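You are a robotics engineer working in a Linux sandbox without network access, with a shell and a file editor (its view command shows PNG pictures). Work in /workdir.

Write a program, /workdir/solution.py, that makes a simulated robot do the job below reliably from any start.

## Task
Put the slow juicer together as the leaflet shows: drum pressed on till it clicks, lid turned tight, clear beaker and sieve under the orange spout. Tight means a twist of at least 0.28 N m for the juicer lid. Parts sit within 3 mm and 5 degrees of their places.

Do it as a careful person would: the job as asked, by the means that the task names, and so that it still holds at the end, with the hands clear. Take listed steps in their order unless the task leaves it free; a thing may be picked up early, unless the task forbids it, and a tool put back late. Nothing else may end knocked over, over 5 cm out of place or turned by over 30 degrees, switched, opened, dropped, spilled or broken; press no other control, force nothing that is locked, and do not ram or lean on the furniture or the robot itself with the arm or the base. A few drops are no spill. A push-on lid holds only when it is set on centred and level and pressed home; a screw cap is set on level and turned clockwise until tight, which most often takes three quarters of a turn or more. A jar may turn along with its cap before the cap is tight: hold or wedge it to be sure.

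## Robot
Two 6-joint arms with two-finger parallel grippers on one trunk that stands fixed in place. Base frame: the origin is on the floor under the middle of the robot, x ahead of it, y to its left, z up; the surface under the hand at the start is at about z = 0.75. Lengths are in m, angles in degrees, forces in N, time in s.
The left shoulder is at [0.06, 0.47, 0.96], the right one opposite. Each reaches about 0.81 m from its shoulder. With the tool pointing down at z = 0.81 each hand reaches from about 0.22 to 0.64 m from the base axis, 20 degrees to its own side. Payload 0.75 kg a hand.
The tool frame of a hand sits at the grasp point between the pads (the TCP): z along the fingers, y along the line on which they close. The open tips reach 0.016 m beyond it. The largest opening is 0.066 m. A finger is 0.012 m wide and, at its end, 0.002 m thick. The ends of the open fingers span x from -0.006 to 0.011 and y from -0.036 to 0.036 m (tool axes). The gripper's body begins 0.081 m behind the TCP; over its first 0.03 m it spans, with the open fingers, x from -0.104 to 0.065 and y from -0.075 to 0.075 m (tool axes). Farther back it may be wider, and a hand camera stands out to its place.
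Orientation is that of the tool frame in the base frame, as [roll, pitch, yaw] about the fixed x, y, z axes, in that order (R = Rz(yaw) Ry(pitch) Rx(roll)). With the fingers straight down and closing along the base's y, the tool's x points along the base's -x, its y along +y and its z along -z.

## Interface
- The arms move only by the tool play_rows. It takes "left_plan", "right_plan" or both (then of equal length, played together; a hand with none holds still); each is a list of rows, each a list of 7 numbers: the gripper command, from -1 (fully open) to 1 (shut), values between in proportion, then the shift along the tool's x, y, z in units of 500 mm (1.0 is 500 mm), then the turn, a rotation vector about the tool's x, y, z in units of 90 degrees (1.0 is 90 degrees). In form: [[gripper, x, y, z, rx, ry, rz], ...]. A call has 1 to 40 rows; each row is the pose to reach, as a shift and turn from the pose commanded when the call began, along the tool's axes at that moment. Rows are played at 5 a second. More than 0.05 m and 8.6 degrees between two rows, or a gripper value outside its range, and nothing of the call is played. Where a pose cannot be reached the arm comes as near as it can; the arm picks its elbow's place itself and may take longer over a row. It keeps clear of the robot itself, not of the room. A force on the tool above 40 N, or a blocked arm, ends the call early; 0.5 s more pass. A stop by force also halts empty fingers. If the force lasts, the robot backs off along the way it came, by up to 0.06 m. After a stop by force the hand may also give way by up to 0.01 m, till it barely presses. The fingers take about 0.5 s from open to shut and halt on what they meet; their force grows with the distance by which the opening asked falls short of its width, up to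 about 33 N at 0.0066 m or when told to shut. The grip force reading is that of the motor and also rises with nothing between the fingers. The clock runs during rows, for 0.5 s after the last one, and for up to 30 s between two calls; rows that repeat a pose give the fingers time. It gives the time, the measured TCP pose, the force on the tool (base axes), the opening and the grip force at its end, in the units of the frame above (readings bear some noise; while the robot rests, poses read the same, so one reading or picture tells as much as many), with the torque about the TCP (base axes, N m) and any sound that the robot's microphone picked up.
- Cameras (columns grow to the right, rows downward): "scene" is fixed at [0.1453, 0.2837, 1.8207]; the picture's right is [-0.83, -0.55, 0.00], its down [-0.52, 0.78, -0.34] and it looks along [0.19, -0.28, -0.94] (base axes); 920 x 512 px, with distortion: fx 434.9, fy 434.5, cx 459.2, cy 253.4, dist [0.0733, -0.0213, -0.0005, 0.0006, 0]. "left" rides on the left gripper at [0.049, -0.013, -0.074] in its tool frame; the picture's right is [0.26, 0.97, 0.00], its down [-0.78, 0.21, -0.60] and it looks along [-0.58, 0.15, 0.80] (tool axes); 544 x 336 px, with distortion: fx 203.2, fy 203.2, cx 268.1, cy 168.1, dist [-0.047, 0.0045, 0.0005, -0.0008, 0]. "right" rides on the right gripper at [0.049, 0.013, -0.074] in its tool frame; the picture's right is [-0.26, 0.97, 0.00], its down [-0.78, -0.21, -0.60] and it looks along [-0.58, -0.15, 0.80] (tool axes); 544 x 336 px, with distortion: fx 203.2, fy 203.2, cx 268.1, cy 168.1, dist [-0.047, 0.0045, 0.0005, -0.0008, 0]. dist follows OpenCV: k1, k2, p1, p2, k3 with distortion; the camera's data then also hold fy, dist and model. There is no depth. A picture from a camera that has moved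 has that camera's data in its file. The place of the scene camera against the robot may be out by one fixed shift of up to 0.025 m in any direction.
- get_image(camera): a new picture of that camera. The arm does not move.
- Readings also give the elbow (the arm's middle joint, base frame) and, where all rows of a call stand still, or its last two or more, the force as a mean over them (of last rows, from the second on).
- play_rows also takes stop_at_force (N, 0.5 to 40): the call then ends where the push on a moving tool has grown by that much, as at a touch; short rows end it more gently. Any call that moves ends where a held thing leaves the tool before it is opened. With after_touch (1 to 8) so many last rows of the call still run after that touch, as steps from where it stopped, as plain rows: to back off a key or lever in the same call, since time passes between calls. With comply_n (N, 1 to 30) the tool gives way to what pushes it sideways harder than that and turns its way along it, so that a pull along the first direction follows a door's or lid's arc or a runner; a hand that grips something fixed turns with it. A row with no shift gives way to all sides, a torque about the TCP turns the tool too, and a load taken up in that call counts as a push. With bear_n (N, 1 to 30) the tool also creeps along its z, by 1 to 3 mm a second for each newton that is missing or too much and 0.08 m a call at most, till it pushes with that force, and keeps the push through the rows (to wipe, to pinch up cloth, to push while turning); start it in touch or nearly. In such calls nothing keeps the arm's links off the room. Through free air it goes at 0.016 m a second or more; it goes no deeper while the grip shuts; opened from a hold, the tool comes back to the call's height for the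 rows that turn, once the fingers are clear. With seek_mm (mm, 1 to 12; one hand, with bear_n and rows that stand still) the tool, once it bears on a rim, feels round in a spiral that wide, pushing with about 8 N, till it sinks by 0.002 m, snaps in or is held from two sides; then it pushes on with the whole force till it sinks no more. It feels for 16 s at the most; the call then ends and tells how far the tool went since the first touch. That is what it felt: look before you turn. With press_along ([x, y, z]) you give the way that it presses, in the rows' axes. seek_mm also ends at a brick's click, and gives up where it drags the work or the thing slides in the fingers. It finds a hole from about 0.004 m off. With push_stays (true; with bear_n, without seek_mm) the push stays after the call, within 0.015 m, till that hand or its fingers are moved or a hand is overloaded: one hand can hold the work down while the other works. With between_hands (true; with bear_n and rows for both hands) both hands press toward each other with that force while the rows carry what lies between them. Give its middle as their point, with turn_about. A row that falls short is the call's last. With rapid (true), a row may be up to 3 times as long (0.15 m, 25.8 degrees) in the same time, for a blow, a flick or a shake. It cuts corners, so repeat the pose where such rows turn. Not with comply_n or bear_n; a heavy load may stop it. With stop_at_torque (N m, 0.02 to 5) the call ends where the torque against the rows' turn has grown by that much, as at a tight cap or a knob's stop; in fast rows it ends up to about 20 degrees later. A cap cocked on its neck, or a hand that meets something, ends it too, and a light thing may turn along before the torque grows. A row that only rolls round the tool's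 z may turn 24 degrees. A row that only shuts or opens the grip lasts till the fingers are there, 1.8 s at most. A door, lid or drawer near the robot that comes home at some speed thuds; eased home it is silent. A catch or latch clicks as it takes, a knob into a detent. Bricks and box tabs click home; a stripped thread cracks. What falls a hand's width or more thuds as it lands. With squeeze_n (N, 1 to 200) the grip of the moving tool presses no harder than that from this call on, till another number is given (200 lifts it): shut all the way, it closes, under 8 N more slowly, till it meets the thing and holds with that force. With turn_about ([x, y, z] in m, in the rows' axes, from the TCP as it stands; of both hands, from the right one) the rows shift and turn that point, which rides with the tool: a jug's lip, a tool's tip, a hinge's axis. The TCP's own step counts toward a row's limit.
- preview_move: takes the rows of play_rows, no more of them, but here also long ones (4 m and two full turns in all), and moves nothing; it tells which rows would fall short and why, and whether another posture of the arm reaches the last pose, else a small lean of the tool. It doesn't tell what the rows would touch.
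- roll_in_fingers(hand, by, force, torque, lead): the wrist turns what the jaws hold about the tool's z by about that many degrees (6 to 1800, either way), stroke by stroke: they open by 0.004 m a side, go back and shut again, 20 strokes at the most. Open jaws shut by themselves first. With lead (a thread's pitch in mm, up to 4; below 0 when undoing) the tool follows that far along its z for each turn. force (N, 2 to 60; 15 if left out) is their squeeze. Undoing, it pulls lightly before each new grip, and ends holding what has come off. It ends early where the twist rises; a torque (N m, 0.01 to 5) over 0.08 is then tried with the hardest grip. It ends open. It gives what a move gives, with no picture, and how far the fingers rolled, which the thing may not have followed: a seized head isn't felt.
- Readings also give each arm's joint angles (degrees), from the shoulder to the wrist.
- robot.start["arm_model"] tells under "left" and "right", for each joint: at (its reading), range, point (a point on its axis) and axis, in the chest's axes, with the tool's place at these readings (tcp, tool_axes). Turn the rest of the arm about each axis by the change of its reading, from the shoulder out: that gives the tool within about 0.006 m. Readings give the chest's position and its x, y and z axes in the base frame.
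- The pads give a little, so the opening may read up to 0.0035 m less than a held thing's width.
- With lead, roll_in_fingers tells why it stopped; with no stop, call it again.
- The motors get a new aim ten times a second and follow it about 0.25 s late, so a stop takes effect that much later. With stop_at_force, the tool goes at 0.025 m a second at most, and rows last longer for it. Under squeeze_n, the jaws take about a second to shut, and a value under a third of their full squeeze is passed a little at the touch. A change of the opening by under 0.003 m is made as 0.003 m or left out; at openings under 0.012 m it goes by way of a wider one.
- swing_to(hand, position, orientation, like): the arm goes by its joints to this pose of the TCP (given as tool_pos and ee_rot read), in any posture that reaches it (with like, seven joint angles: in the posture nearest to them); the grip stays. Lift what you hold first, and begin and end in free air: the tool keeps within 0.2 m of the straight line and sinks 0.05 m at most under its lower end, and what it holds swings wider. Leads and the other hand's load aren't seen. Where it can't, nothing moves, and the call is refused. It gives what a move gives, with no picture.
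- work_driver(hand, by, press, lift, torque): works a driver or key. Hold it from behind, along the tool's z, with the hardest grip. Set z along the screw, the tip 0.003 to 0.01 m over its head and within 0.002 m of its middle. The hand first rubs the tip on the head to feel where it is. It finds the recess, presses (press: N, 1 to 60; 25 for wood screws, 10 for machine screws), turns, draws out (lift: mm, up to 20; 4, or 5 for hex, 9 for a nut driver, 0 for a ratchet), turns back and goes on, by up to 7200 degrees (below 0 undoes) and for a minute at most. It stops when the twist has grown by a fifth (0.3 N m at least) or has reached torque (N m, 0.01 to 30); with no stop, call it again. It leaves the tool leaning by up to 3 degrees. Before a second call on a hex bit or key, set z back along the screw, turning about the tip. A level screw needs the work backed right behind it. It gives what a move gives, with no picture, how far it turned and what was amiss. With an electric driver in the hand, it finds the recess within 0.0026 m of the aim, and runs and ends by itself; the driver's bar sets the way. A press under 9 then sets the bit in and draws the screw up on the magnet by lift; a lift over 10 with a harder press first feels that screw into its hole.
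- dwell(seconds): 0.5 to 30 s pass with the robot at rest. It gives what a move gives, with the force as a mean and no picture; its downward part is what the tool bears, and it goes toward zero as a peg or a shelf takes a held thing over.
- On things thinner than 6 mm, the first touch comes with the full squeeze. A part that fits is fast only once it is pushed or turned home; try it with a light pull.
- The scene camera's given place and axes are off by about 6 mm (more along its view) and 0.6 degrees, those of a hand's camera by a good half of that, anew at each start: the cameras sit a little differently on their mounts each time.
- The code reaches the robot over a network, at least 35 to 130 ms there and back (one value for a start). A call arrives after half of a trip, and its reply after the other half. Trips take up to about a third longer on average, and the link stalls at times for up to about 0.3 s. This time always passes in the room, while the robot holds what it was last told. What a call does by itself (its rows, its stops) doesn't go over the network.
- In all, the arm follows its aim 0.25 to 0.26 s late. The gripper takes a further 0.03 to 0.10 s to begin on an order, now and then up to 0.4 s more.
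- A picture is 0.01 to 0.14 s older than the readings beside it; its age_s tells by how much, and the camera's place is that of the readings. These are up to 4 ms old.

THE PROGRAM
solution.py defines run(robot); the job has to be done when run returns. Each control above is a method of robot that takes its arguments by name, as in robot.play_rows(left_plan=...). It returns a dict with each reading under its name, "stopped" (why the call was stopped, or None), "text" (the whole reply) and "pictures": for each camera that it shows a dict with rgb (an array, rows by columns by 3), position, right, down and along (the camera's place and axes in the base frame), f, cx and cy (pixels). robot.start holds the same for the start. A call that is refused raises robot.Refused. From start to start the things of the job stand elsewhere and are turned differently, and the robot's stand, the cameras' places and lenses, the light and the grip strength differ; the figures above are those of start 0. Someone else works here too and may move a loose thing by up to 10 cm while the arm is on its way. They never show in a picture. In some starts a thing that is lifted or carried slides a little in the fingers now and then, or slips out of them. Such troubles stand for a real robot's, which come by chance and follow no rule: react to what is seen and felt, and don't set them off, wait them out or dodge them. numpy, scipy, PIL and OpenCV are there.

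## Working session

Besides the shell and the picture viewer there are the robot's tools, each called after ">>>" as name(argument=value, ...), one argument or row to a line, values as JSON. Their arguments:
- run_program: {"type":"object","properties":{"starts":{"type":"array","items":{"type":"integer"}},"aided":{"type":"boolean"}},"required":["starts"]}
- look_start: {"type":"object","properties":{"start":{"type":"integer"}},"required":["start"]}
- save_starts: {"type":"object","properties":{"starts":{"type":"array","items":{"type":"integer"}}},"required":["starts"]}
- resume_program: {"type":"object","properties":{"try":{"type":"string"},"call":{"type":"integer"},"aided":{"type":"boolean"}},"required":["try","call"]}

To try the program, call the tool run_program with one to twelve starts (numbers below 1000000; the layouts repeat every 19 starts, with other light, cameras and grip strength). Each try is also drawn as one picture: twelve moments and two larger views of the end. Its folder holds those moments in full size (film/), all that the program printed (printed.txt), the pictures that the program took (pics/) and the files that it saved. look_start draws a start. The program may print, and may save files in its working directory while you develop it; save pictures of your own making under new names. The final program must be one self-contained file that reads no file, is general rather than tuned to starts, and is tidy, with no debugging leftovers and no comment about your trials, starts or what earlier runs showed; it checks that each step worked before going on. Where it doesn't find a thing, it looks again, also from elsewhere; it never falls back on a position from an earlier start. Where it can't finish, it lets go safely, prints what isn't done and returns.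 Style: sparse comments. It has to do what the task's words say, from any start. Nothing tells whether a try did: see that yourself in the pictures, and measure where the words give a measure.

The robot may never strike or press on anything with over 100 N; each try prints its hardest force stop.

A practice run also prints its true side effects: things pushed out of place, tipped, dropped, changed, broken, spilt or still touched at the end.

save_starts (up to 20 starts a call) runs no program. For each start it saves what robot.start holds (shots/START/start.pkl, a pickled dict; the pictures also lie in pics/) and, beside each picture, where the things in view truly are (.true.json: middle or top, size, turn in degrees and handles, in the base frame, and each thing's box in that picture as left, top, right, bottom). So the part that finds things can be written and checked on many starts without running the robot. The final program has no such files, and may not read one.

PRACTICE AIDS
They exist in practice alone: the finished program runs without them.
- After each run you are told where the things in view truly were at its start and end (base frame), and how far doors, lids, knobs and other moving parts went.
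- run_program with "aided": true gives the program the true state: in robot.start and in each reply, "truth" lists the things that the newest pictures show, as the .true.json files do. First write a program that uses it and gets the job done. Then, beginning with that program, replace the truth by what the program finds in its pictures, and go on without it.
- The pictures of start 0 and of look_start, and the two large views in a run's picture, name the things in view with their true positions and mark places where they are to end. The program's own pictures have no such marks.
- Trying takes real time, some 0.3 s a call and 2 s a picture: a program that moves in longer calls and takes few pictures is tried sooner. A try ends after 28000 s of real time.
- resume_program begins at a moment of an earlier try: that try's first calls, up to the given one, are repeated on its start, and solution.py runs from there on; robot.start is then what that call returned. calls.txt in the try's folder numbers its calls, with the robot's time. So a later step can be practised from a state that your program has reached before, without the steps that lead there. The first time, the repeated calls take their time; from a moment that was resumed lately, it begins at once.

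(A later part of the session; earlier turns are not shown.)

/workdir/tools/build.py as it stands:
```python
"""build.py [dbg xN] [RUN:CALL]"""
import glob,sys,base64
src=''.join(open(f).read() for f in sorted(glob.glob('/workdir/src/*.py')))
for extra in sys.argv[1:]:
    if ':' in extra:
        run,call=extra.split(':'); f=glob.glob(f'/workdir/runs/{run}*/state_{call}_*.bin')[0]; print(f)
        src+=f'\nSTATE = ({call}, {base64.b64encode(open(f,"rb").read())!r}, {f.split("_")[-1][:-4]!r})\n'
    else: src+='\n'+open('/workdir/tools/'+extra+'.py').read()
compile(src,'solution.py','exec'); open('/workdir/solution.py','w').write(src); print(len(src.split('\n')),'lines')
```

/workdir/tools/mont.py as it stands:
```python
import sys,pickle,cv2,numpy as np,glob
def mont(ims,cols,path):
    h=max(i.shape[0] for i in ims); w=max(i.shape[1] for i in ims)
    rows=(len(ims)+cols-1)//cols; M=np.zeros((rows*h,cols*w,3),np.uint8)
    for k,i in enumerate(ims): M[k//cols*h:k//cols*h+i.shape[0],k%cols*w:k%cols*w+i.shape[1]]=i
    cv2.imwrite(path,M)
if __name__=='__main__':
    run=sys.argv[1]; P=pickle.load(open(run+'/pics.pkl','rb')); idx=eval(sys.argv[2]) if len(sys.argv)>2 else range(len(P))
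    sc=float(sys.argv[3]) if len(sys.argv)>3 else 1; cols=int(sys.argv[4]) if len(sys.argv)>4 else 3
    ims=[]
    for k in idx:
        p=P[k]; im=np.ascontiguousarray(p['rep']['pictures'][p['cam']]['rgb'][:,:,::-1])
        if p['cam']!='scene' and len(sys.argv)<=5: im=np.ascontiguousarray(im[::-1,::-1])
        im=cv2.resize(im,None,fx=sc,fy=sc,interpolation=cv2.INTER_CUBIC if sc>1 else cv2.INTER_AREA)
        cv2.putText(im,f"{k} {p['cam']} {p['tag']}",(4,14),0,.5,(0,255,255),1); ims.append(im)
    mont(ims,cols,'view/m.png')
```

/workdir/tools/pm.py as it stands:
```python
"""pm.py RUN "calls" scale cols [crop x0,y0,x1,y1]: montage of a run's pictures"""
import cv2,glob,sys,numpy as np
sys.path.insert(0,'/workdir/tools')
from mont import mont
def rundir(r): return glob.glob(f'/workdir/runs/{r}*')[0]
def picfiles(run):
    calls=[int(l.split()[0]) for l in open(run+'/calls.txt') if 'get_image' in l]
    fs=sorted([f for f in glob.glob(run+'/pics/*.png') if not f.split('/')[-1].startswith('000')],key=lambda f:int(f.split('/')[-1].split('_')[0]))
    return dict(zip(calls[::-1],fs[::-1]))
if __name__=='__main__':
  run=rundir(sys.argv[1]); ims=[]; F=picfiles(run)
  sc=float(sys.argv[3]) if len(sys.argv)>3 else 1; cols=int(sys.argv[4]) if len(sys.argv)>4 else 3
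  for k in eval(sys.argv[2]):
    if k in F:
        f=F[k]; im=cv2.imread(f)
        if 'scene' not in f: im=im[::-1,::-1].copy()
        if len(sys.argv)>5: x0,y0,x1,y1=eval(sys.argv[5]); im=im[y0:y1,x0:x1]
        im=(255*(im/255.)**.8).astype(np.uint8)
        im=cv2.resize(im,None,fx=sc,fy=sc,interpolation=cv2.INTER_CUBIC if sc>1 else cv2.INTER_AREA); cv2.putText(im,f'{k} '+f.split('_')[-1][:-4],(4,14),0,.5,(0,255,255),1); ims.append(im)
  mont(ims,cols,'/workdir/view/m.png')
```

```bash
cd /workdir; ls runs | tail -3; cut -c1-220 runs/064_start135/log.txt | grep -v "     move" | tail -75; cd tools; python3 pm.py 064_start135 "range(1,400)" .5 6 >/dev/null 2>&1; grep -c get_image ../runs/064_start135/calls.txt
```

```text
062_start135
063_start135
064_start135
[34]   base at [ 0.396 -0.004  0.75 ] -0.7 ([0.4, -0.001, 0.813], [0.75, 0.876], -91.0, 0)
[37]    fit base 0.73 d0.8; clear  0.47 d0.6; black  0.79 d1.5
[39]    fit base 0.69 d1.2; clear  0.24 d0.8; black  0.66 d1.9
[39]   base at [ 0.397 -0.004  0.75 ] -0.7 ([0.4, -0.001, 0.813], [0.75, 0.876], -91.0, 0)
[39] == [39] before sieve  cpu 29
[42]    fit sieve 0.37 d2.3; base 0.79 d1.0; clear  0.51 d0.5
[42]    fit sieve 0.40 d7.2; base 0.78 d1.1; clear  0.53 d0.6
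[42]    fit sieve 0.40 d8.4; base 0.82 d1.0; clear  0.62 d0.5
[44]    fit sieve 0.40 d2.1; base 0.75 d1.2; clear  0.47 d0.6
[44]    fit sieve 0.42 d2.5; base 0.75 d1.2; clear  0.48 d0.5
[44]    fit sieve 0.47 d9.5; base 0.76 d1.2; clear  0.49 d0.5
[44]   NOT SEATED sieve unknown
[47]    fit base 0.76 d1.1
[49]    fit base 0.71 d1.2
[51]    fit base 0.75 d0.7
[51]   survey: missing [] sieve 0.48 0.47 0.42
[51]   SOUGHT sieve [386.5, 110.1, 834.3] 75 true ([0.397, 0.101, 0.836], [0.792, 0.88], -138.0, 73)
[51]   choose sieve left [inf, 55.0, 0.0, 0.0, 0.0]
[51]   choose sieve right [12.0, 45.0, 0.0, 0.0, 0.0]
[54]    fit sieve 0.77 d2.2
[54]    fit sieve 0.77 d2.2
[54]    fit sieve 0.81 d2.5
[56]    fit sieve 0.80 d0.4
[56]    fit sieve 0.80 d0.5
[56]    fit sieve 0.80 d0.7
[64]   held 56.5
[66]    fit sieve 0.76 d2.3
[66]    fit sieve 0.77 d2.4
[66]    fit sieve 0.77 d2.4
[66]     watch sieve belief [-14.5, 14.6, 38.9] 72.2 true [-9.7, 0.8, -1.0] 73 yaw -46.0
[67]    fit sieve 0.76 d0.1
[67]    fit sieve 0.76 d0.1
[67]    fit sieve 0.76 d0.1
[72] Sieve: it lay on its side and has been stood up.
[73]   recovered
[75]    fit right  0.66 d1.2
[77]    fit right  0.61 d0.6
[79]    fit right  0.63 d0.6
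[79]   survey: missing [] sieve 0.55 0.41 0.33
[79]   SOUGHT sieve [463.2, -422.5, 754.0] 0 true ([0.465, -0.419, 0.769], [0.754, 0.785], 12.0, 0)
[79]   choose sieve left [inf, 20.0, 0.0, -130.0, -60.0]
[79]   choose sieve right [5.1, 25.0, 0.0, 60.0, 80.0]
[81]    fit sieve 0.79 d2.3
[81]    fit sieve 0.79 d2.4
[81]    fit sieve 0.79 d2.6
[83]    fit sieve 0.85 d0.7
[83]    fit sieve 0.85 d0.7
[83]    fit sieve 0.85 d0.9
[89]   held 56.6
[91]    fit sieve 0.85 d0.6
[91]    fit sieve 0.85 d0.6
[91]    fit sieve 0.85 d0.6
[91]     watch sieve belief [70.1, -512.2, -23.3] 0.7 true [72.3, -511.8, -26.0] 0 yaw 103.0
[93]    fit sieve 0.38 d1.9; base 0.56 d1.5; clear  0.54 d1.0
[93]    fit sieve 0.72 d5.1; base 0.57 d1.5; clear  0.55 d1.0
[93]    fit sieve 0.71 d5.1; base 0.56 d1.5; clear  0.55 d1.0
[93]     watch sieve belief [-5.1, -8.0, 45.3] 1.6 true [-6.5, -9.1, 44.0] 2 yaw 127.0
[95]    fit sieve 0.69 d0.0; base 0.55 d0.3; clear  0.57 d0.3
[95]    fit sieve 0.70 d0.1; base 0.56 d0.2; clear  0.57 d0.3
[95]    fit sieve 0.70 d0.1; base 0.57 d0.3; clear  0.57 d0.3
[95]     watch sieve belief [0.3, -1.8, 28.8] 0.4 true [-1.6, -2.0, 29.0] 0 yaw 126.0
[99]    fit sieve 0.70 d0.2; base 0.56 d0.4; clear  0.57 d0.2
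[99]    fit sieve 0.70 d0.4; base 0.56 d0.4; clear  0.57 d0.2
[99]    fit sieve 0.69 d0.4; base 0.56 d0.4; clear  0.57 d0.2
[99]     watch sieve belief [1.0, 1.4, 16.8] 0.2 true [-0.7, 1.0, 17.0] 1 yaw 126.0
[102]    fit sieve 0.71 d0.2; base 0.55 d0.3; clear  0.53 d0.2
[102]    fit sieve 0.71 d0.3; base 0.55 d0.3; clear  0.53 d0.2
[102]    fit sieve 0.71 d0.3; base 0.55 d0.3; clear  0.53 d0.2
[102]     watch sieve belief [-0.3, -0.0, 9.0] 0.3 true [-1.6, -0.0, 9.0] 0 yaw 126.0
[102]   lowered sieve belief [-0.3, -0.0, 9.0] 0.3 true [-1.6, -0.0, 9.0] 0 yaw 126.0
[106]    fit sieve 0.74 d0.6; base 0.69 d0.5; clear  0.56 d0.5
[106]    fit sieve 0.74 d1.1; base 0.69 d0.6; clear  0.56 d0.5
[106]    fit sieve 0.74 d1.2; base 0.69 d0.7; clear  0.56 d0.6
[106]   SEATED sieve belief [0.1, 0.6, -0.7] 0.7 true [-1.6, -0.0, 0.0] 0 yaw 126.0
[107]   recovered
89
```

View /workdir/runs/064_start135/film.png

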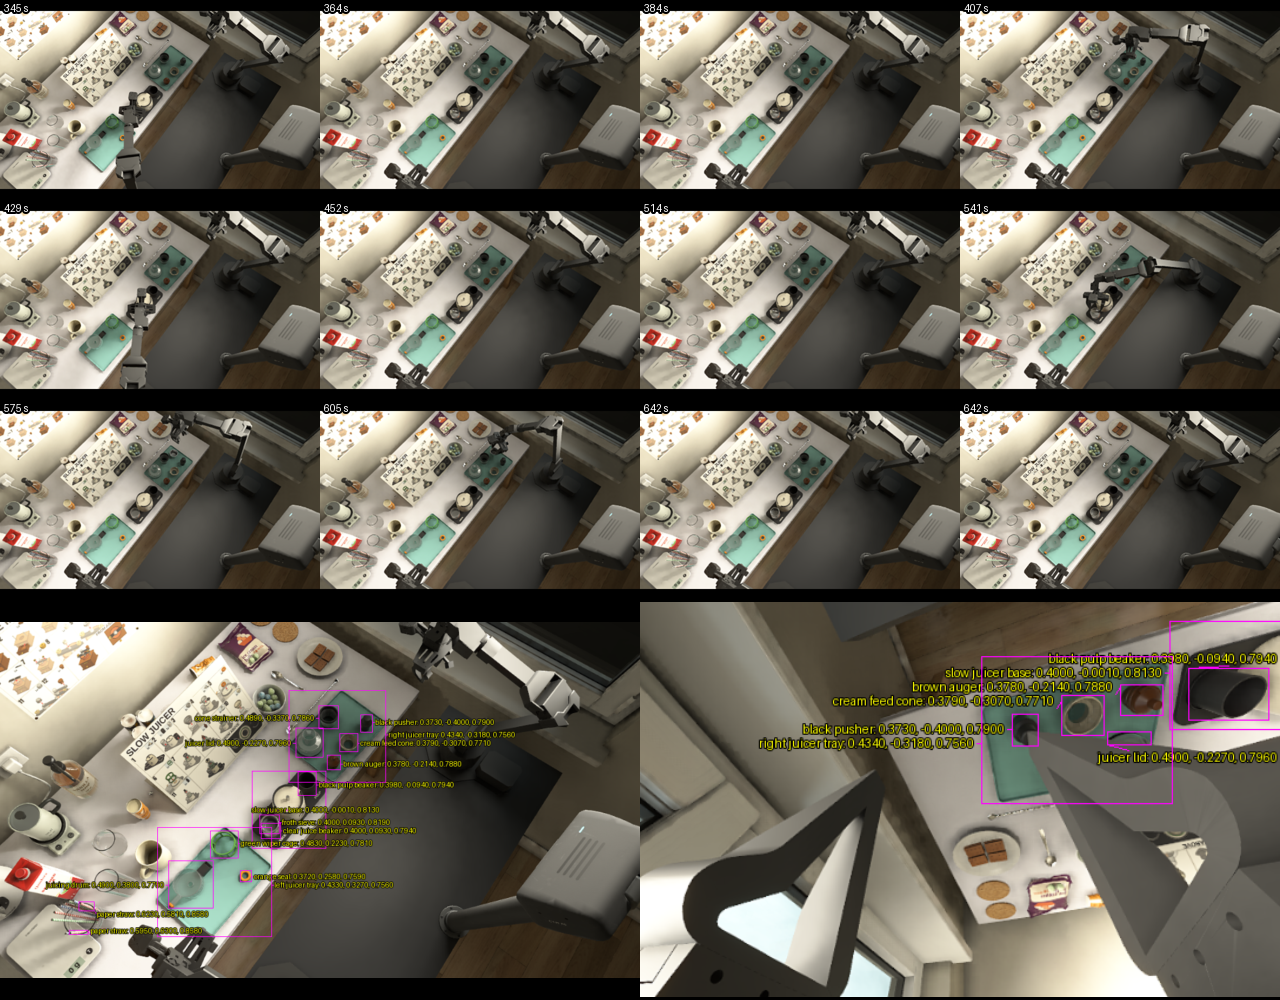

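```bash
cd /workdir; python3 tools/build.py; awk 'length>120' solution.py | head; python3 -m pyflakes solution.py 2>&1 | head; rm -rf src_v065; cp -r src src_v065; cp solution.py tools/solution_v065.py; df -h /workdir | tail -1
```

```text
1640 lines
python3.13: No module named pyflakes
/dev/vda        252G  6.7G   75G   9% /
```

>>> run_program(
  starts=[144,145,146,147,148,149,150,151,152,153,154,155],
)

```text
start 144: the program ran to its end; ended at 937 s after 498 calls; force stops 0; side effects: none; picture: runs/065_start144/film.png
truly, at the start (base frame, m): slow juicer base middle [0.602, 0.057, 0.813], turned -92.0 degrees; green wiper cage middle [0.531, 0.266, 0.781], turned -92.0 degrees; clear juice beaker middle [0.427, 0.476, 0.786], turned -92.0 degrees; froth sieve middle [0.423, 0.382, 0.769], turned -92.0 degrees; orange seal middle [0.42, 0.3, 0.759], turned -92.0 degrees; cone strainer middle [0.539, -0.267, 0.786], turned -87.0 degrees; black pulp beaker middle [0.544, -0.361, 0.786], turned -87.0 degrees; brown auger middle [0.416, -0.157, 0.788], turned -87.0 degrees; cream feed cone middle [0.426, -0.248, 0.771], turned -87.0 degrees; black pusher middle [0.431, -0.342, 0.79], turned -87.0 degrees; juicing drum middle [0.537, 0.423, 0.779], turned -92.0 degrees; juicer lid middle [0.528, -0.157, 0.796], turned -87.0 degrees; right juicer tray middle [0.482, -0.253, 0.756], turned -87.0 degrees
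truly, at the end (base frame, m): slow juicer base middle [0.448, 0.061, 0.813], turned -91.0 degrees; green wiper cage middle [0.449, 0.06, 0.883], turned -125.0 degrees; clear juice beaker middle [0.45, 0.155, 0.794], turned -132.0 degrees; froth sieve middle [0.45, 0.154, 0.819], turned -165.0 degrees; orange seal middle [0.448, 0.06, 0.86], turned -114.0 degrees; cone strainer middle [0.449, 0.06, 0.888], turned -85.0 degrees; black pulp beaker middle [0.446, -0.034, 0.794], turned -37.0 degrees; brown auger middle [0.448, 0.061, 0.9], turned -107.0 degrees; cream feed cone middle [0.449, 0.061, 0.979], turned -46.0 degrees; black pusher middle [0.449, 0.061, 0.975], turned -38.0 degrees; juicing drum middle [0.448, 0.062, 0.875], turned -91.0 degrees; juicer lid middle [0.448, 0.061, 0.932], turned -138.0 degrees; left juicer tray middle [0.481, 0.37, 0.756], turned -92.0 degrees
truly, parts that move: window handle turns from 0 (shut) to 90 (open) degrees: 0 at the start, 0 to 0 on the way, 0 at the end
The lid is tight: 1.13 N m after 96 degrees.
The juicer is put together.

start 145: the program ran to its end; ended at 913 s after 475 calls; force stops 0; side effects: none; picture: runs/065_start145/film.png
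truly, at the start (base frame, m): slow juicer base middle [0.5, 0.055, 0.813], turned -90.0 degrees; green wiper cage middle [0.441, 0.268, 0.781], turned -92.0 degrees; clear juice beaker middle [0.334, 0.477, 0.786], turned -92.0 degrees; froth sieve middle [0.332, 0.383, 0.769], turned -92.0 degrees; orange seal middle [0.33, 0.301, 0.759], turned -92.0 degrees; cone strainer middle [0.436, -0.271, 0.786], turned -92.0 degrees; black pulp beaker middle [0.433, -0.365, 0.786], turned -92.0 degrees; brown auger middle [0.322, -0.152, 0.788], turned -92.0 degrees; cream feed cone middle [0.325, -0.244, 0.771], turned -92.0 degrees; black pusher middle [0.322, -0.338, 0.79], turned -92.0 degrees; juicing drum middle [0.445, 0.425, 0.779], turned -92.0 degrees; juicer lid middle [0.434, -0.161, 0.796], turned -92.0 degrees; left juicer tray middle [0.39, 0.371, 0.756], turned -92.0 degrees; right juicer tray middle [0.381, -0.254, 0.756], turned -92.0 degrees; juicer leaflet middle [0.705, 0.055, 0.883], turned -90.0 degrees; mug middle [0.57, 0.445, 0.797], turned 110.0 degrees
truly, at the end (base frame, m): slow juicer base middle [0.344, 0.058, 0.813], turned -88.0 degrees; green wiper cage middle [0.344, 0.059, 0.883], turned -122.0 degrees; clear juice beaker middle [0.34, 0.152, 0.794], turned -122.0 degrees; froth sieve middle [0.341, 0.152, 0.819], turned -161.0 degrees; orange seal middle [0.343, 0.058, 0.86], turned -134.0 degrees; cone strainer middle [0.344, 0.058, 0.888], turned -44.0 degrees; black pulp beaker middle [0.346, -0.037, 0.794], turned -62.0 degrees; brown auger middle [0.344, 0.058, 0.9], turned -101.0 degrees; cream feed cone middle [0.344, 0.058, 0.979], turned -51.0 degrees; black pusher middle [0.344, 0.059, 0.975], turned -32.0 degrees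; juicing drum middle [0.344, 0.059, 0.875], turned -88.0 degrees; juicer lid middle [0.344, 0.058, 0.932], turned 179.0 degrees; window handle middle [0.246, -0.699, 1.287], turned to 0.0 degrees (shut 0.0, open 90.0); left juicer tray middle [0.39, 0.371, 0.756], turned -92.0 degrees; paper straw middle [0.572, 0.631, 0.858], turned -84.0 degrees; paper straw middle [0.545, 0.68, 0.858], turned 145.0 degrees
truly, parts that move: window handle turns from 0 (shut) to 90 (open) degrees: 0 at the start, 0 to 0 on the way, 0 at the end
The lid is tight: 1.07 N m after 96 degrees.
The juicer is put together.

start 146: the program ran to its end; ended at 953 s after 503 calls; force stops 0; side effects: none; picture: runs/065_start146/film.png
truly, at the start (base frame, m): slow juicer base middle [0.55, 0.055, 0.813], turned -90.0 degrees; green wiper cage middle [0.499, 0.258, 0.781], turned -90.0 degrees; clear juice beaker middle [0.387, 0.464, 0.786], turned -90.0 degrees; froth sieve middle [0.387, 0.37, 0.769], turned -90.0 degrees; orange seal middle [0.387, 0.288, 0.759], turned -90.0 degrees; cone strainer middle [0.494, -0.273, 0.786], turned -87.0 degrees; black pulp beaker middle [0.498, -0.367, 0.786], turned -87.0 degrees; brown auger middle [0.371, -0.163, 0.788], turned -87.0 degrees; cream feed cone middle [0.381, -0.254, 0.771], turned -87.0 degrees; black pusher middle [0.385, -0.348, 0.79], turned -87.0 degrees; juicing drum middle [0.499, 0.415, 0.779], turned -90.0 degrees; juicer lid middle [0.483, -0.164, 0.796], turned -87.0 degrees; right juicer tray middle [0.437, -0.26, 0.756], turned -87.0 degrees; bar spoon middle [0.575, -0.31, 0.754], turned 88.0 degrees; left juicer tray middle [0.445, 0.36, 0.756], turned -90.0 degrees
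truly, at the end (base frame, m): slow juicer base middle [0.407, 0.052, 0.813], turned -88.0 degrees; green wiper cage middle [0.407, 0.052, 0.883], turned -112.0 degrees; clear juice beaker middle [0.403, 0.146, 0.794], turned -120.0 degrees; froth sieve middle [0.404, 0.146, 0.819], turned -89.0 degrees; orange seal middle [0.406, 0.051, 0.86], turned -123.0 degrees; cone strainer middle [0.406, 0.052, 0.888], turned -62.0 degrees; black pulp beaker middle [0.41, -0.042, 0.794], turned -38.0 degrees; brown auger middle [0.407, 0.051, 0.9], turned -48.0 degrees; cream feed cone middle [0.407, 0.052, 0.979], turned -38.0 degrees; black pusher middle [0.407, 0.051, 0.975], turned -28.0 degrees; juicing drum middle [0.407, 0.053, 0.875], turned -86.0 degrees; juicer lid middle [0.407, 0.052, 0.932], turned -152.0 degrees; left juicer tray middle [0.445, 0.36, 0.756], turned -90.0 degrees; right juicer tray middle [0.437, -0.26, 0.756], turned -87.0 degrees
truly, parts that move: window handle turns from 0 (shut) to 90 (open) degrees: 0 at the start, 0 to 0 on the way, 0 at the end
The lid is tight: 1.11 N m after 108 degrees.
The juicer is put together.

start 147: the program ran to its end; ended at 1128 s after 579 calls; force stops 0; side effects: none; picture: runs/065_start147/film.png
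truly, at the start (base frame, m): slow juicer base middle [0.5, 0.055, 0.813], turned -90.0 degrees; green wiper cage middle [0.44, 0.293, 0.781], turned -88.0 degrees; clear juice beaker middle [0.322, 0.495, 0.786], turned -88.0 degrees; froth sieve middle [0.325, 0.401, 0.769], turned -88.0 degrees; orange seal middle [0.328, 0.319, 0.759], turned -88.0 degrees; cone strainer middle [0.438, -0.272, 0.786], turned -87.0 degrees; black pulp beaker middle [0.443, -0.366, 0.786], turned -87.0 degrees; brown auger middle [0.315, -0.162, 0.788], turned -87.0 degrees; cream feed cone middle [0.325, -0.254, 0.771], turned -87.0 degrees; black pusher middle [0.33, -0.348, 0.79], turned -87.0 degrees; juicing drum middle [0.436, 0.449, 0.779], turned -88.0 degrees; juicer lid middle [0.427, -0.163, 0.796], turned -87.0 degrees; right juicer tray middle [0.382, -0.259, 0.756], turned -87.0 degrees; bar spoon middle [0.525, -0.31, 0.754], turned 88.0 degrees; blue ice cream ball middle [0.613, -0.22, 0.779], turned -10.0 degrees; green ice cream ball middle [0.631, -0.188, 0.779], turned -50.0 degrees
truly, at the end (base frame, m): slow juicer base middle [0.348, 0.068, 0.813], turned -88.0 degrees; green wiper cage middle [0.349, 0.068, 0.883], turned -122.0 degrees; clear juice beaker middle [0.345, 0.162, 0.794], turned 171.0 degrees; froth sieve middle [0.345, 0.162, 0.819], turned -95.0 degrees; cone strainer middle [0.348, 0.067, 0.888], turned -39.0 degrees; black pulp beaker middle [0.351, -0.026, 0.794], turned -47.0 degrees; brown auger middle [0.348, 0.068, 0.9], turned -53.0 degrees; cream feed cone middle [0.348, 0.068, 0.979], turned -45.0 degrees; black pusher middle [0.348, 0.068, 0.975], turned -28.0 degrees; juicing drum middle [0.348, 0.069, 0.875], turned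 -88.0 degrees; juicer lid middle [0.348, 0.068, 0.932], turned -149.0 degrees; left juicer tray middle [0.383, 0.393, 0.756], turned -88.0 degrees; paper straw middle [0.573, 0.631, 0.858], turned -84.0 degrees; paper straw middle [0.545, 0.68, 0.858], turned 145.0 degrees; right juicer tray middle [0.382, -0.259, 0.756], turned -87.0 degrees; paper straw middle [0.552, 0.686, 0.858], turned 134.0 degrees
Auger: it slipped out of the fingers.
The lid is tight: 1.05 N m after 112 degrees.
Feed cone: the right arm refused to move (it found no way there; nothing moved).
The juicer is put together.

start 148: the program ran to its end; ended at 959 s after 501 calls; force stops 0; side effects: none; picture: runs/065_start148/film.png
truly, at the start (base frame, m): slow juicer base middle [0.55, 0.005, 0.813], turned -90.0 degrees; green wiper cage middle [0.499, 0.208, 0.781], turned -90.0 degrees; clear juice beaker middle [0.387, 0.414, 0.786], turned -90.0 degrees; froth sieve middle [0.387, 0.32, 0.769], turned -90.0 degrees; orange seal middle [0.387, 0.238, 0.759], turned -90.0 degrees; cone strainer middle [0.493, -0.333, 0.786], turned -92.0 degrees; black pulp beaker middle [0.489, -0.427, 0.786], turned -92.0 degrees; brown auger middle [0.38, -0.212, 0.788], turned -92.0 degrees; cream feed cone middle [0.382, -0.305, 0.771], turned -92.0 degrees; black pusher middle [0.378, -0.399, 0.79], turned -92.0 degrees; juicing drum middle [0.499, 0.365, 0.779], turned -90.0 degrees; juicer lid middle [0.491, -0.223, 0.796], turned -92.0 degrees; left juicer tray middle [0.445, 0.31, 0.756], turned -90.0 degrees; right juicer tray middle [0.437, -0.315, 0.756], turned -92.0 degrees; bar spoon middle [0.575, -0.36, 0.754], turned 88.0 degrees
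truly, at the end (base frame, m): slow juicer base middle [0.406, -0.003, 0.813], turned -88.0 degrees; green wiper cage middle [0.407, -0.004, 0.883], turned -110.0 degrees; clear juice beaker middle [0.402, 0.091, 0.794], turned -151.0 degrees; froth sieve middle [0.402, 0.091, 0.819], turned -90.0 degrees; orange seal middle [0.406, -0.004, 0.86], turned -115.0 degrees; cone strainer middle [0.406, -0.004, 0.888], turned -61.0 degrees; black pulp beaker middle [0.41, -0.098, 0.794], turned -43.0 degrees; brown auger middle [0.406, -0.003, 0.9], turned -83.0 degrees; cream feed cone middle [0.407, -0.003, 0.979], turned -44.0 degrees; black pusher middle [0.407, -0.003, 0.975], turned -82.0 degrees; juicing drum middle [0.406, -0.002, 0.875], turned -88.0 degrees; juicer lid middle [0.406, -0.003, 0.932], turned -142.0 degrees; right juicer tray middle [0.437, -0.315, 0.756], turned -92.0 degrees; left juicer tray middle [0.445, 0.31, 0.756], turned -90.0 degrees; paper straw middle [0.595, 0.63, 0.858], turned 145.0 degrees; paper straw middle [0.602, 0.636, 0.858], turned 134.0 degrees
truly, parts that move: window handle turns from 0 (shut) to 90 (open) degrees: 0 at the start, 0 to 0 on the way, 0 at the end
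Clear beaker: it is not where it was.
The lid is tight: 1.15 N m after 96 degrees.
The juicer is put together.

start 149: the program ran to its end; ended at 998 s after 506 calls; force stops 0; side effects: none; picture: runs/065_start149/film.png
truly, at the start (base frame, m): slow juicer base middle [0.464, -0.047, 0.813], turned -93.0 degrees; green wiper cage middle [0.382, 0.158, 0.781], turned -92.0 degrees; clear juice beaker middle [0.276, 0.367, 0.786], turned -92.0 degrees; froth sieve middle [0.273, 0.273, 0.769], turned -92.0 degrees; orange seal middle [0.27, 0.191, 0.759], turned -92.0 degrees; cone strainer middle [0.389, -0.407, 0.786], turned -89.0 degrees; black pulp beaker middle [0.39, -0.501, 0.786], turned -89.0 degrees; brown auger middle [0.268, -0.294, 0.788], turned -89.0 degrees; cream feed cone middle [0.276, -0.385, 0.771], turned -89.0 degrees; black pusher middle [0.278, -0.479, 0.79], turned -89.0 degrees; juicing drum middle [0.386, 0.315, 0.779], turned -92.0 degrees; juicer lid middle [0.38, -0.297, 0.796], turned -89.0 degrees; right juicer tray middle [0.332, -0.392, 0.756], turned -89.0 degrees; left juicer tray middle [0.331, 0.261, 0.756], turned -92.0 degrees; juicer leaflet middle [0.655, -0.045, 0.883], turned -90.0 degrees; bar spoon middle [0.475, -0.41, 0.754], turned 88.0 degrees
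truly, at the end (base frame, m): slow juicer base middle [0.307, -0.07, 0.813], turned -95.0 degrees; green wiper cage middle [0.307, -0.07, 0.883], turned -116.0 degrees; clear juice beaker middle [0.315, 0.024, 0.794], turned -91.0 degrees; froth sieve middle [0.314, 0.024, 0.819], turned -72.0 degrees; orange seal middle [0.308, -0.07, 0.86], turned -131.0 degrees; cone strainer middle [0.308, -0.071, 0.888], turned -28.0 degrees; black pulp beaker middle [0.299, -0.164, 0.794], turned -59.0 degrees; brown auger middle [0.307, -0.07, 0.9], turned -49.0 degrees; cream feed cone middle [0.307, -0.07, 0.979], turned -11.0 degrees; black pusher middle [0.308, -0.069, 0.975], turned -78.0 degrees; juicing drum middle [0.307, -0.069, 0.875], turned -94.0 degrees; juicer lid middle [0.307, -0.07, 0.932], turned -164.0 degrees; paper straw middle [0.495, 0.58, 0.858], turned 145.0 degrees; paper straw middle [0.502, 0.586, 0.858], turned 134.0 degrees; paper straw middle [0.523, 0.531, 0.858], turned -84.0 degrees; right juicer tray middle [0.333, -0.392, 0.756], turned -89.0 degrees
truly, parts that move: window handle turns from 0 (shut) to 90 (open) degrees: 0 at the start, 0 to 0 on the way, 0 at the end
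Base: the base is not where it was; looking again.
Lid: it slipped out of the fingers.
The lid is tight: 0.90 N m after 100 degrees.
The juicer is put together.

start 150: the program ran to its end; ended at 904 s after 466 calls; force stops 0; side effects: none; picture: runs/065_start150/film.png
truly, at the start (base frame, m): slow juicer base middle [0.5, 0.055, 0.813], turned -90.0 degrees; green wiper cage middle [0.428, 0.264, 0.781], turned -92.0 degrees; clear juice beaker middle [0.325, 0.474, 0.786], turned -92.0 degrees; froth sieve middle [0.321, 0.38, 0.769], turned -92.0 degrees; orange seal middle [0.318, 0.298, 0.759], turned -92.0 degrees; cone strainer middle [0.451, -0.266, 0.786], turned -90.0 degrees; black pulp beaker middle [0.451, -0.36, 0.786], turned -90.0 degrees; brown auger middle [0.333, -0.15, 0.788], turned -90.0 degrees; cream feed cone middle [0.339, -0.242, 0.771], turned -90.0 degrees; black pusher middle [0.339, -0.336, 0.79], turned -90.0 degrees; juicing drum middle [0.435, 0.42, 0.779], turned -92.0 degrees; juicer lid middle [0.445, -0.156, 0.796], turned -90.0 degrees; left juicer tray middle [0.379, 0.368, 0.756], turned -92.0 degrees; right juicer tray middle [0.395, -0.25, 0.756], turned -90.0 degrees; juicer leaflet middle [0.705, 0.055, 0.883], turned -90.0 degrees; bar spoon middle [0.525, -0.31, 0.754], turned 88.0 degrees
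truly, at the end (base frame, m): slow juicer base middle [0.356, 0.057, 0.813], turned -91.0 degrees; green wiper cage middle [0.357, 0.056, 0.883], turned -112.0 degrees; clear juice beaker middle [0.358, 0.151, 0.794], turned -122.0 degrees; froth sieve middle [0.357, 0.15, 0.819], turned -172.0 degrees; orange seal middle [0.356, 0.057, 0.86], turned -113.0 degrees; cone strainer middle [0.357, 0.056, 0.888], turned -42.0 degrees; black pulp beaker middle [0.355, -0.037, 0.794], turned -30.0 degrees; brown auger middle [0.356, 0.057, 0.9], turned -60.0 degrees; cream feed cone middle [0.356, 0.057, 0.979], turned -46.0 degrees; black pusher middle [0.357, 0.058, 0.975], turned -79.0 degrees; juicing drum middle [0.356, 0.058, 0.875], turned -90.0 degrees; juicer lid middle [0.356, 0.057, 0.932], turned -144.0 degrees; left juicer tray middle [0.379, 0.368, 0.756], turned -92.0 degrees; paper straw middle [0.572, 0.631, 0.858], turned -84.0 degrees; paper straw middle [0.545, 0.68, 0.858], turned 145.0 degrees; paper straw middle [0.552, 0.686, 0.858], turned 134.0 degrees
The lid is tight: 1.21 N m after 108 degrees.
The juicer is put together.

start 151: the program ran to its end; ended at 924 s after 506 calls; force stops 0; side effects: none; picture: runs/065_start151/film.png
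truly, at the start (base frame, m): slow juicer base middle [0.5, 0.055, 0.813], turned -90.0 degrees; green wiper cage middle [0.427, 0.282, 0.781], turned -91.0 degrees; clear juice beaker middle [0.319, 0.49, 0.786], turned -91.0 degrees; froth sieve middle [0.317, 0.396, 0.769], turned -91.0 degrees; orange seal middle [0.316, 0.314, 0.759], turned -91.0 degrees; cone strainer middle [0.442, -0.282, 0.786], turned -91.0 degrees; black pulp beaker middle [0.441, -0.376, 0.786], turned -91.0 degrees; brown auger middle [0.326, -0.165, 0.788], turned -91.0 degrees; cream feed cone middle [0.331, -0.257, 0.771], turned -91.0 degrees; black pusher middle [0.329, -0.351, 0.79], turned -91.0 degrees; juicing drum middle [0.43, 0.439, 0.779], turned -91.0 degrees; juicer lid middle [0.438, -0.172, 0.796], turned -91.0 degrees; right juicer tray middle [0.386, -0.266, 0.756], turned -91.0 degrees; bar spoon middle [0.525, -0.31, 0.754], turned 88.0 degrees; left juicer tray middle [0.375, 0.385, 0.756], turned -91.0 degrees; blue ice cream ball middle [0.613, -0.22, 0.779], turned -10.0 degrees
truly, at the end (base frame, m): slow juicer base middle [0.342, 0.058, 0.813], turned -89.0 degrees; green wiper cage middle [0.342, 0.058, 0.883], turned -123.0 degrees; clear juice beaker middle [0.34, 0.151, 0.794], turned -122.0 degrees; froth sieve middle [0.339, 0.151, 0.819], turned -161.0 degrees; orange seal middle [0.342, 0.058, 0.86], turned -124.0 degrees; cone strainer middle [0.342, 0.057, 0.888], turned -40.0 degrees; black pulp beaker middle [0.343, -0.036, 0.794], turned -51.0 degrees; brown auger middle [0.342, 0.058, 0.9], turned -60.0 degrees; cream feed cone middle [0.342, 0.058, 0.979], turned -39.0 degrees; black pusher middle [0.343, 0.058, 0.975], turned -30.0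 degrees; juicing drum middle [0.342, 0.059, 0.875], turned -89.0 degrees; juicer lid middle [0.342, 0.058, 0.932], turned 166.0 degrees; left juicer tray middle [0.375, 0.385, 0.756], turned -91.0 degrees; paper straw middle [0.573, 0.631, 0.858], turned -84.0 degrees; paper straw middle [0.545, 0.68, 0.858], turned 145.0 degrees; right juicer tray middle [0.386, -0.266, 0.756], turned -91.0 degrees
Clear beaker: it is not where it was.
The lid is tight: 0.99 N m after 112 degrees.
The juicer is put together.

start 152: the program ran to its end; ended at 908 s after 487 calls; force stops 0; side effects: none; picture: runs/065_start152/film.png
truly, at the start (base frame, m): slow juicer base middle [0.55, 0.055, 0.813], turned -90.0 degrees; green wiper cage middle [0.487, 0.29, 0.781], turned -90.0 degrees; clear juice beaker middle [0.376, 0.497, 0.786], turned -90.0 degrees; froth sieve middle [0.375, 0.403, 0.769], turned -90.0 degrees; orange seal middle [0.375, 0.321, 0.759], turned -90.0 degrees; cone strainer middle [0.484, -0.308, 0.786], turned -91.0 degrees; black pulp beaker middle [0.483, -0.402, 0.786], turned -91.0 degrees; brown auger middle [0.369, -0.189, 0.788], turned -91.0 degrees; cream feed cone middle [0.373, -0.282, 0.771], turned -91.0 degrees; black pusher middle [0.371, -0.376, 0.79], turned -91.0 degrees; juicing drum middle [0.488, 0.447, 0.779], turned -90.0 degrees; juicer lid middle [0.48, -0.198, 0.796], turned -91.0 degrees; right juicer tray middle [0.429, -0.291, 0.756], turned -91.0 degrees; bar spoon middle [0.575, -0.31, 0.754], turned 88.0 degrees; blue ice cream ball middle [0.663, -0.22, 0.779], turned -10.0 degrees; green ice cream ball middle [0.681, -0.188, 0.779], turned -50.0 degrees
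truly, at the end (base frame, m): slow juicer base middle [0.388, 0.048, 0.813], turned -88.0 degrees; green wiper cage middle [0.388, 0.048, 0.883], turned -123.0 degrees; clear juice beaker middle [0.385, 0.141, 0.794], turned -130.0 degrees; froth sieve middle [0.384, 0.142, 0.819], turned -160.0 degrees; orange seal middle [0.388, 0.047, 0.86], turned -109.0 degrees; cone strainer middle [0.388, 0.047, 0.888], turned -70.0 degrees; black pulp beaker middle [0.391, -0.046, 0.794], turned -42.0 degrees; brown auger middle [0.388, 0.048, 0.9], turned -92.0 degrees; cream feed cone middle [0.388, 0.048, 0.979], turned -46.0 degrees; black pusher middle [0.388, 0.048, 0.975], turned -71.0 degrees; juicing drum middle [0.388, 0.049, 0.875], turned -86.0 degrees; juicer lid middle [0.388, 0.048, 0.932], turned -131.0 degrees; left juicer tray middle [0.433, 0.392, 0.756], turned -90.0 degrees; right juicer tray middle [0.429, -0.291, 0.756], turned -91.0 degrees
truly, parts that move: window handle turns from 0 (shut) to 90 (open) degrees: 0 at the start, 0 to 0 on the way, 0 at the end
The lid is tight: 0.87 N m after 96 degrees.
The juicer is put together.

start 153: the program ran to its end; ended at 907 s after 503 calls; force stops 0; side effects: none; picture: runs/065_start153/film.png
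truly, at the start (base frame, m): slow juicer base middle [0.6, 0.055, 0.813], turned -90.0 degrees; green wiper cage middle [0.549, 0.258, 0.781], turned -90.0 degrees; clear juice beaker middle [0.437, 0.464, 0.786], turned -90.0 degrees; froth sieve middle [0.437, 0.37, 0.769], turned -90.0 degrees; orange seal middle [0.437, 0.288, 0.759], turned -90.0 degrees; cone strainer middle [0.531, -0.292, 0.786], turned -91.0 degrees; black pulp beaker middle [0.531, -0.386, 0.786], turned -91.0 degrees; brown auger middle [0.414, -0.175, 0.788], turned -91.0 degrees; cream feed cone middle [0.42, -0.267, 0.771], turned -91.0 degrees; black pusher middle [0.419, -0.361, 0.79], turned -91.0 degrees; juicing drum middle [0.549, 0.415, 0.779], turned -90.0 degrees; juicer lid middle [0.526, -0.182, 0.796], turned -91.0 degrees; right juicer tray middle [0.476, -0.275, 0.756], turned -91.0 degrees; bar spoon middle [0.625, -0.31, 0.754], turned 88.0 degrees
truly, at the end (base frame, m): slow juicer base middle [0.428, 0.03, 0.813], turned -84.0 degrees; green wiper cage middle [0.428, 0.03, 0.883], turned -124.0 degrees; clear juice beaker middle [0.419, 0.124, 0.794], turned -120.0 degrees; froth sieve middle [0.418, 0.124, 0.819], turned -98.0 degrees; orange seal middle [0.427, 0.03, 0.86], turned -127.0 degrees; cone strainer middle [0.427, 0.03, 0.888], turned -67.0 degrees; black pulp beaker middle [0.437, -0.063, 0.794], turned -41.0 degrees; brown auger middle [0.428, 0.03, 0.9], turned -61.0 degrees; cream feed cone middle [0.428, 0.031, 0.979], turned -26.0 degrees; black pusher middle [0.428, 0.031, 0.975], turned -30.0 degrees; juicing drum middle [0.428, 0.031, 0.875], turned -85.0 degrees; juicer lid middle [0.428, 0.03, 0.932], turned -165.0 degrees; left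 juicer tray middle [0.495, 0.36, 0.756], turned -90.0 degrees
truly, parts that move: window handle turns from 0 (shut) to 90 (open) degrees: 0 at the start, 0 to 0 on the way, 0 at the end
The lid is tight: 0.74 N m after 108 degrees.
The juicer is put together.

start 154: the program ran to its end; ended at 946 s after 498 calls; force stops 0; side effects: none; picture: runs/065_start154/film.png
truly, at the start (base frame, m): slow juicer base middle [0.55, 0.005, 0.813], turned -90.0 degrees; green wiper cage middle [0.483, 0.223, 0.781], turned -92.0 degrees; clear juice beaker middle [0.38, 0.434, 0.786], turned -92.0 degrees; froth sieve middle [0.376, 0.34, 0.769], turned -92.0 degrees; orange seal middle [0.372, 0.258, 0.759], turned -92.0 degrees; cone strainer middle [0.489, -0.337, 0.786], turned -93.0 degrees; black pulp beaker middle [0.484, -0.431, 0.786], turned -93.0 degrees; brown auger middle [0.378, -0.214, 0.788], turned -93.0 degrees; cream feed cone middle [0.379, -0.307, 0.771], turned -93.0 degrees; black pusher middle [0.373, -0.4, 0.79], turned -93.0 degrees; juicing drum middle [0.49, 0.38, 0.779], turned -92.0 degrees; juicer lid middle [0.49, -0.227, 0.796], turned -93.0 degrees; right juicer tray middle [0.434, -0.318, 0.756], turned -93.0 degrees; left juicer tray middle [0.433, 0.327, 0.756], turned -92.0 degrees; bar spoon middle [0.575, -0.36, 0.754], turned 88.0 degrees; blue ice cream ball middle [0.663, -0.27, 0.779], turned -10.0 degrees
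truly, at the end (base frame, m): slow juicer base middle [0.399, 0.0, 0.813], turned -91.0 degrees; green wiper cage middle [0.4, 0.0, 0.883], turned -113.0 degrees; clear juice beaker middle [0.401, 0.093, 0.794], turned -122.0 degrees; froth sieve middle [0.401, 0.093, 0.819], turned -104.0 degrees; orange seal middle [0.399, -0.001, 0.86], turned -111.0 degrees; cone strainer middle [0.399, -0.001, 0.888], turned -63.0 degrees; black pulp beaker middle [0.399, -0.094, 0.794], turned -44.0 degrees; brown auger middle [0.399, 0.0, 0.9], turned -83.0 degrees; cream feed cone middle [0.4, 0.0, 0.979], turned -41.0 degrees; black pusher middle [0.4, 0.001, 0.975], turned -23.0 degrees; juicing drum middle [0.399, 0.001, 0.875], turned -91.0 degrees; juicer lid middle [0.399, 0.0, 0.932], turned -134.0 degrees; left juicer tray middle [0.433, 0.327, 0.756], turned -92.0 degrees; right juicer tray middle [0.434, -0.318, 0.756], turned -93.0 degrees; paper straw middle [0.595, 0.63, 0.858], turned 145.0 degrees; paper straw middle [0.623, 0.581, 0.858], turned -84.0 degrees
truly, parts that move: window handle turns from 0 (shut) to 90 (open) degrees: 0 at the start, 0 to 0 on the way, 0 at the end
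The lid is tight: 0.79 N m after 96 degrees.
The juicer is put together.

start 155: the program ran to its end; ended at 922 s after 466 calls; force stops 0; side effects: none; picture: runs/065_start155/film.png
truly, at the start (base frame, m): slow juicer base middle [0.5, 0.005, 0.813], turned -90.0 degrees; green wiper cage middle [0.449, 0.208, 0.781], turned -90.0 degrees; clear juice beaker middle [0.337, 0.414, 0.786], turned -90.0 degrees; froth sieve middle [0.337, 0.32, 0.769], turned -90.0 degrees; orange seal middle [0.337, 0.238, 0.759], turned -90.0 degrees; cone strainer middle [0.441, -0.321, 0.786], turned -88.0 degrees; black pulp beaker middle [0.445, -0.415, 0.786], turned -88.0 degrees; brown auger middle [0.319, -0.21, 0.788], turned -88.0 degrees; cream feed cone middle [0.328, -0.301, 0.771], turned -88.0 degrees; black pusher middle [0.332, -0.395, 0.79], turned -88.0 degrees; juicing drum middle [0.449, 0.365, 0.779], turned -90.0 degrees; juicer lid middle [0.431, -0.211, 0.796], turned -88.0 degrees; right juicer tray middle [0.385, -0.307, 0.756], turned -88.0 degrees; bar spoon middle [0.525, -0.36, 0.754], turned 88.0 degrees; left juicer tray middle [0.395, 0.31, 0.756], turned -90.0 degrees; blue ice cream ball middle [0.613, -0.27, 0.779], turned -10.0 degrees
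truly, at the end (base frame, m): slow juicer base middle [0.382, -0.002, 0.813], turned -87.0 degrees; green wiper cage middle [0.383, -0.002, 0.883], turned -120.0 degrees; clear juice beaker middle [0.377, 0.093, 0.794], turned -110.0 degrees; froth sieve middle [0.376, 0.093, 0.819], turned -140.0 degrees; orange seal middle [0.382, -0.002, 0.86], turned -107.0 degrees; cone strainer middle [0.382, -0.001, 0.888], turned -45.0 degrees; black pulp beaker middle [0.388, -0.095, 0.794], turned -58.0 degrees; brown auger middle [0.382, -0.002, 0.9], turned -57.0 degrees; cream feed cone middle [0.382, -0.002, 0.979], turned -36.0 degrees; black pusher middle [0.382, -0.002, 0.975], turned -8.0 degrees; juicing drum middle [0.382, -0.001, 0.875], turned -86.0 degrees; juicer lid middle [0.382, -0.002, 0.932], turned -128.0 degrees; paper straw middle [0.545, 0.63, 0.858], turned 145.0 degrees; right juicer tray middle [0.385, -0.307, 0.756], turned -88.0 degrees; paper straw middle [0.573, 0.581, 0.858], turned -84.0 degrees; left juicer tray middle [0.395, 0.31, 0.756], turned -90.0 degrees
truly, parts that move: window handle turns from 0 (shut) to 90 (open) degrees: 0 at the start, 0 to 0 on the way, 0 at the end
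The lid is tight: 0.76 N m after 96 degrees.
Pusher: it is not where it was.
The juicer is put together.
```

```bash
cd /workdir; cat runs/065_start147/printed.txt | cut -c1-300; grep -n -v "play_rows\|get_image" runs/065_start147/calls.txt | cut -c1-200; ls runs/065_start147 runs/065_start147/film; grep get_image runs/065_start147/calls.txt | awk '{printf "%s ",$1}'
```

```text
Auger: it slipped out of the fingers.
The lid is tight: 1.05 N m after 112 degrees.
Feed cone: the right arm refused to move (it found no way there; nothing moved).
The juicer is put together.
1:1 2.1 s swing_to
2:2 3.9 s swing_to
332:332 635.1 s swing_to
496:496 954.0 s swing_to
runs/065_start147:
calls.txt
film
film.png
pics
printed.txt
solution.py

runs/065_start147/film:
00_0s.png
01_46s.png
02_93s.png
03_134s.png
04_197s.png
05_275s.png
06_346s.png
07_481s.png
08_666s.png
09_827s.png
10_968s.png
11_1128s.png
4 7 9 12 14 16 19 21 23 26 28 30 34 36 38 40 42 44 49 51 53 57 59 61 63 68 70 73 75 78 80 82 84 92 94 99 106 112 115 117 126 128 133 138 143 146 148 154 156 158 163 165 169 171 173 179 181 183 190 194 198 200 210 212 220 222 224 230 237 241 243 245 252 254 256 263 270 277 281 283 290 292 294 305 312 316 318 320 327 333 335 337 340 342 344 346 348 350 353 355 357 359 361 363 365 367 369 372 374 376 379 381 388 390 392 400 405 409 411 413 422 424 426 434 440 444 446 467 483 485 494 498 504 506 508 510 512 519 521 526 535 539 541 543 550 552 554 561 572 576 
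```

View /workdir/runs/065_start147/film.png

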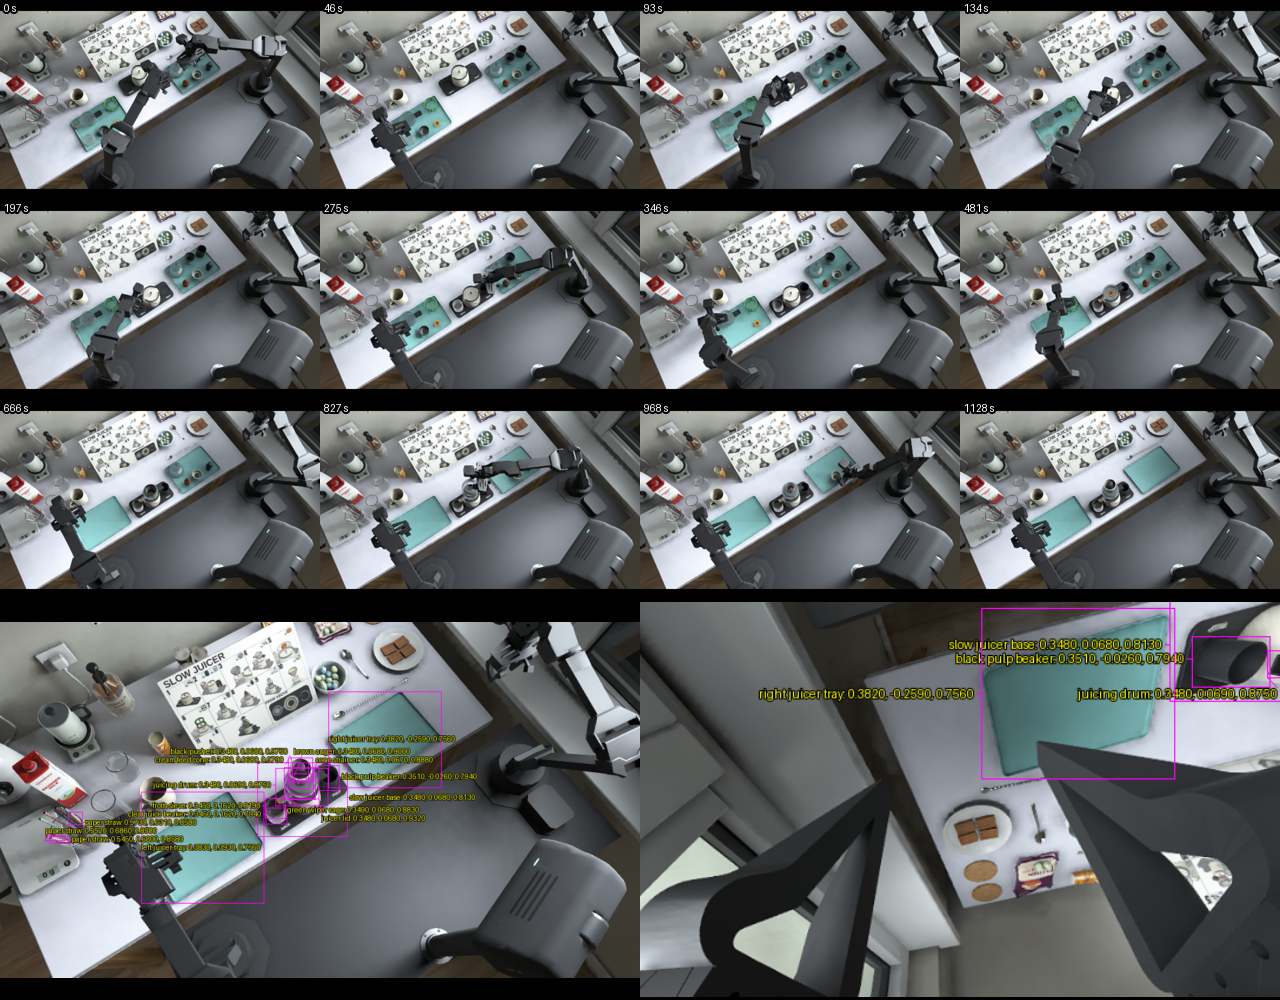

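```bash
cd /workdir/tools; sed -n 490,508p ../runs/065_start147/calls.txt; python3 pm.py 065_start147 "[270,277,281,312,327,342,353,388,494,498,504,506]" .8 3
```

```text
490 940.4 s play_rows
491 941.8 s play_rows
492 945.6 s play_rows
493 948.1 s play_rows
494 948.2 s get_image
495 952.5 s play_rows
496 954.0 s swing_to
497 957.1 s play_rows
498 957.2 s get_image
499 961.5 s play_rows
500 964.1 s play_rows
501 965.8 s play_rows
502 968.2 s play_rows
503 973.9 s play_rows
504 974.0 s get_image
505 976.7 s play_rows
506 976.8 s get_image
507 980.9 s play_rows
508 981.0 s get_image
```

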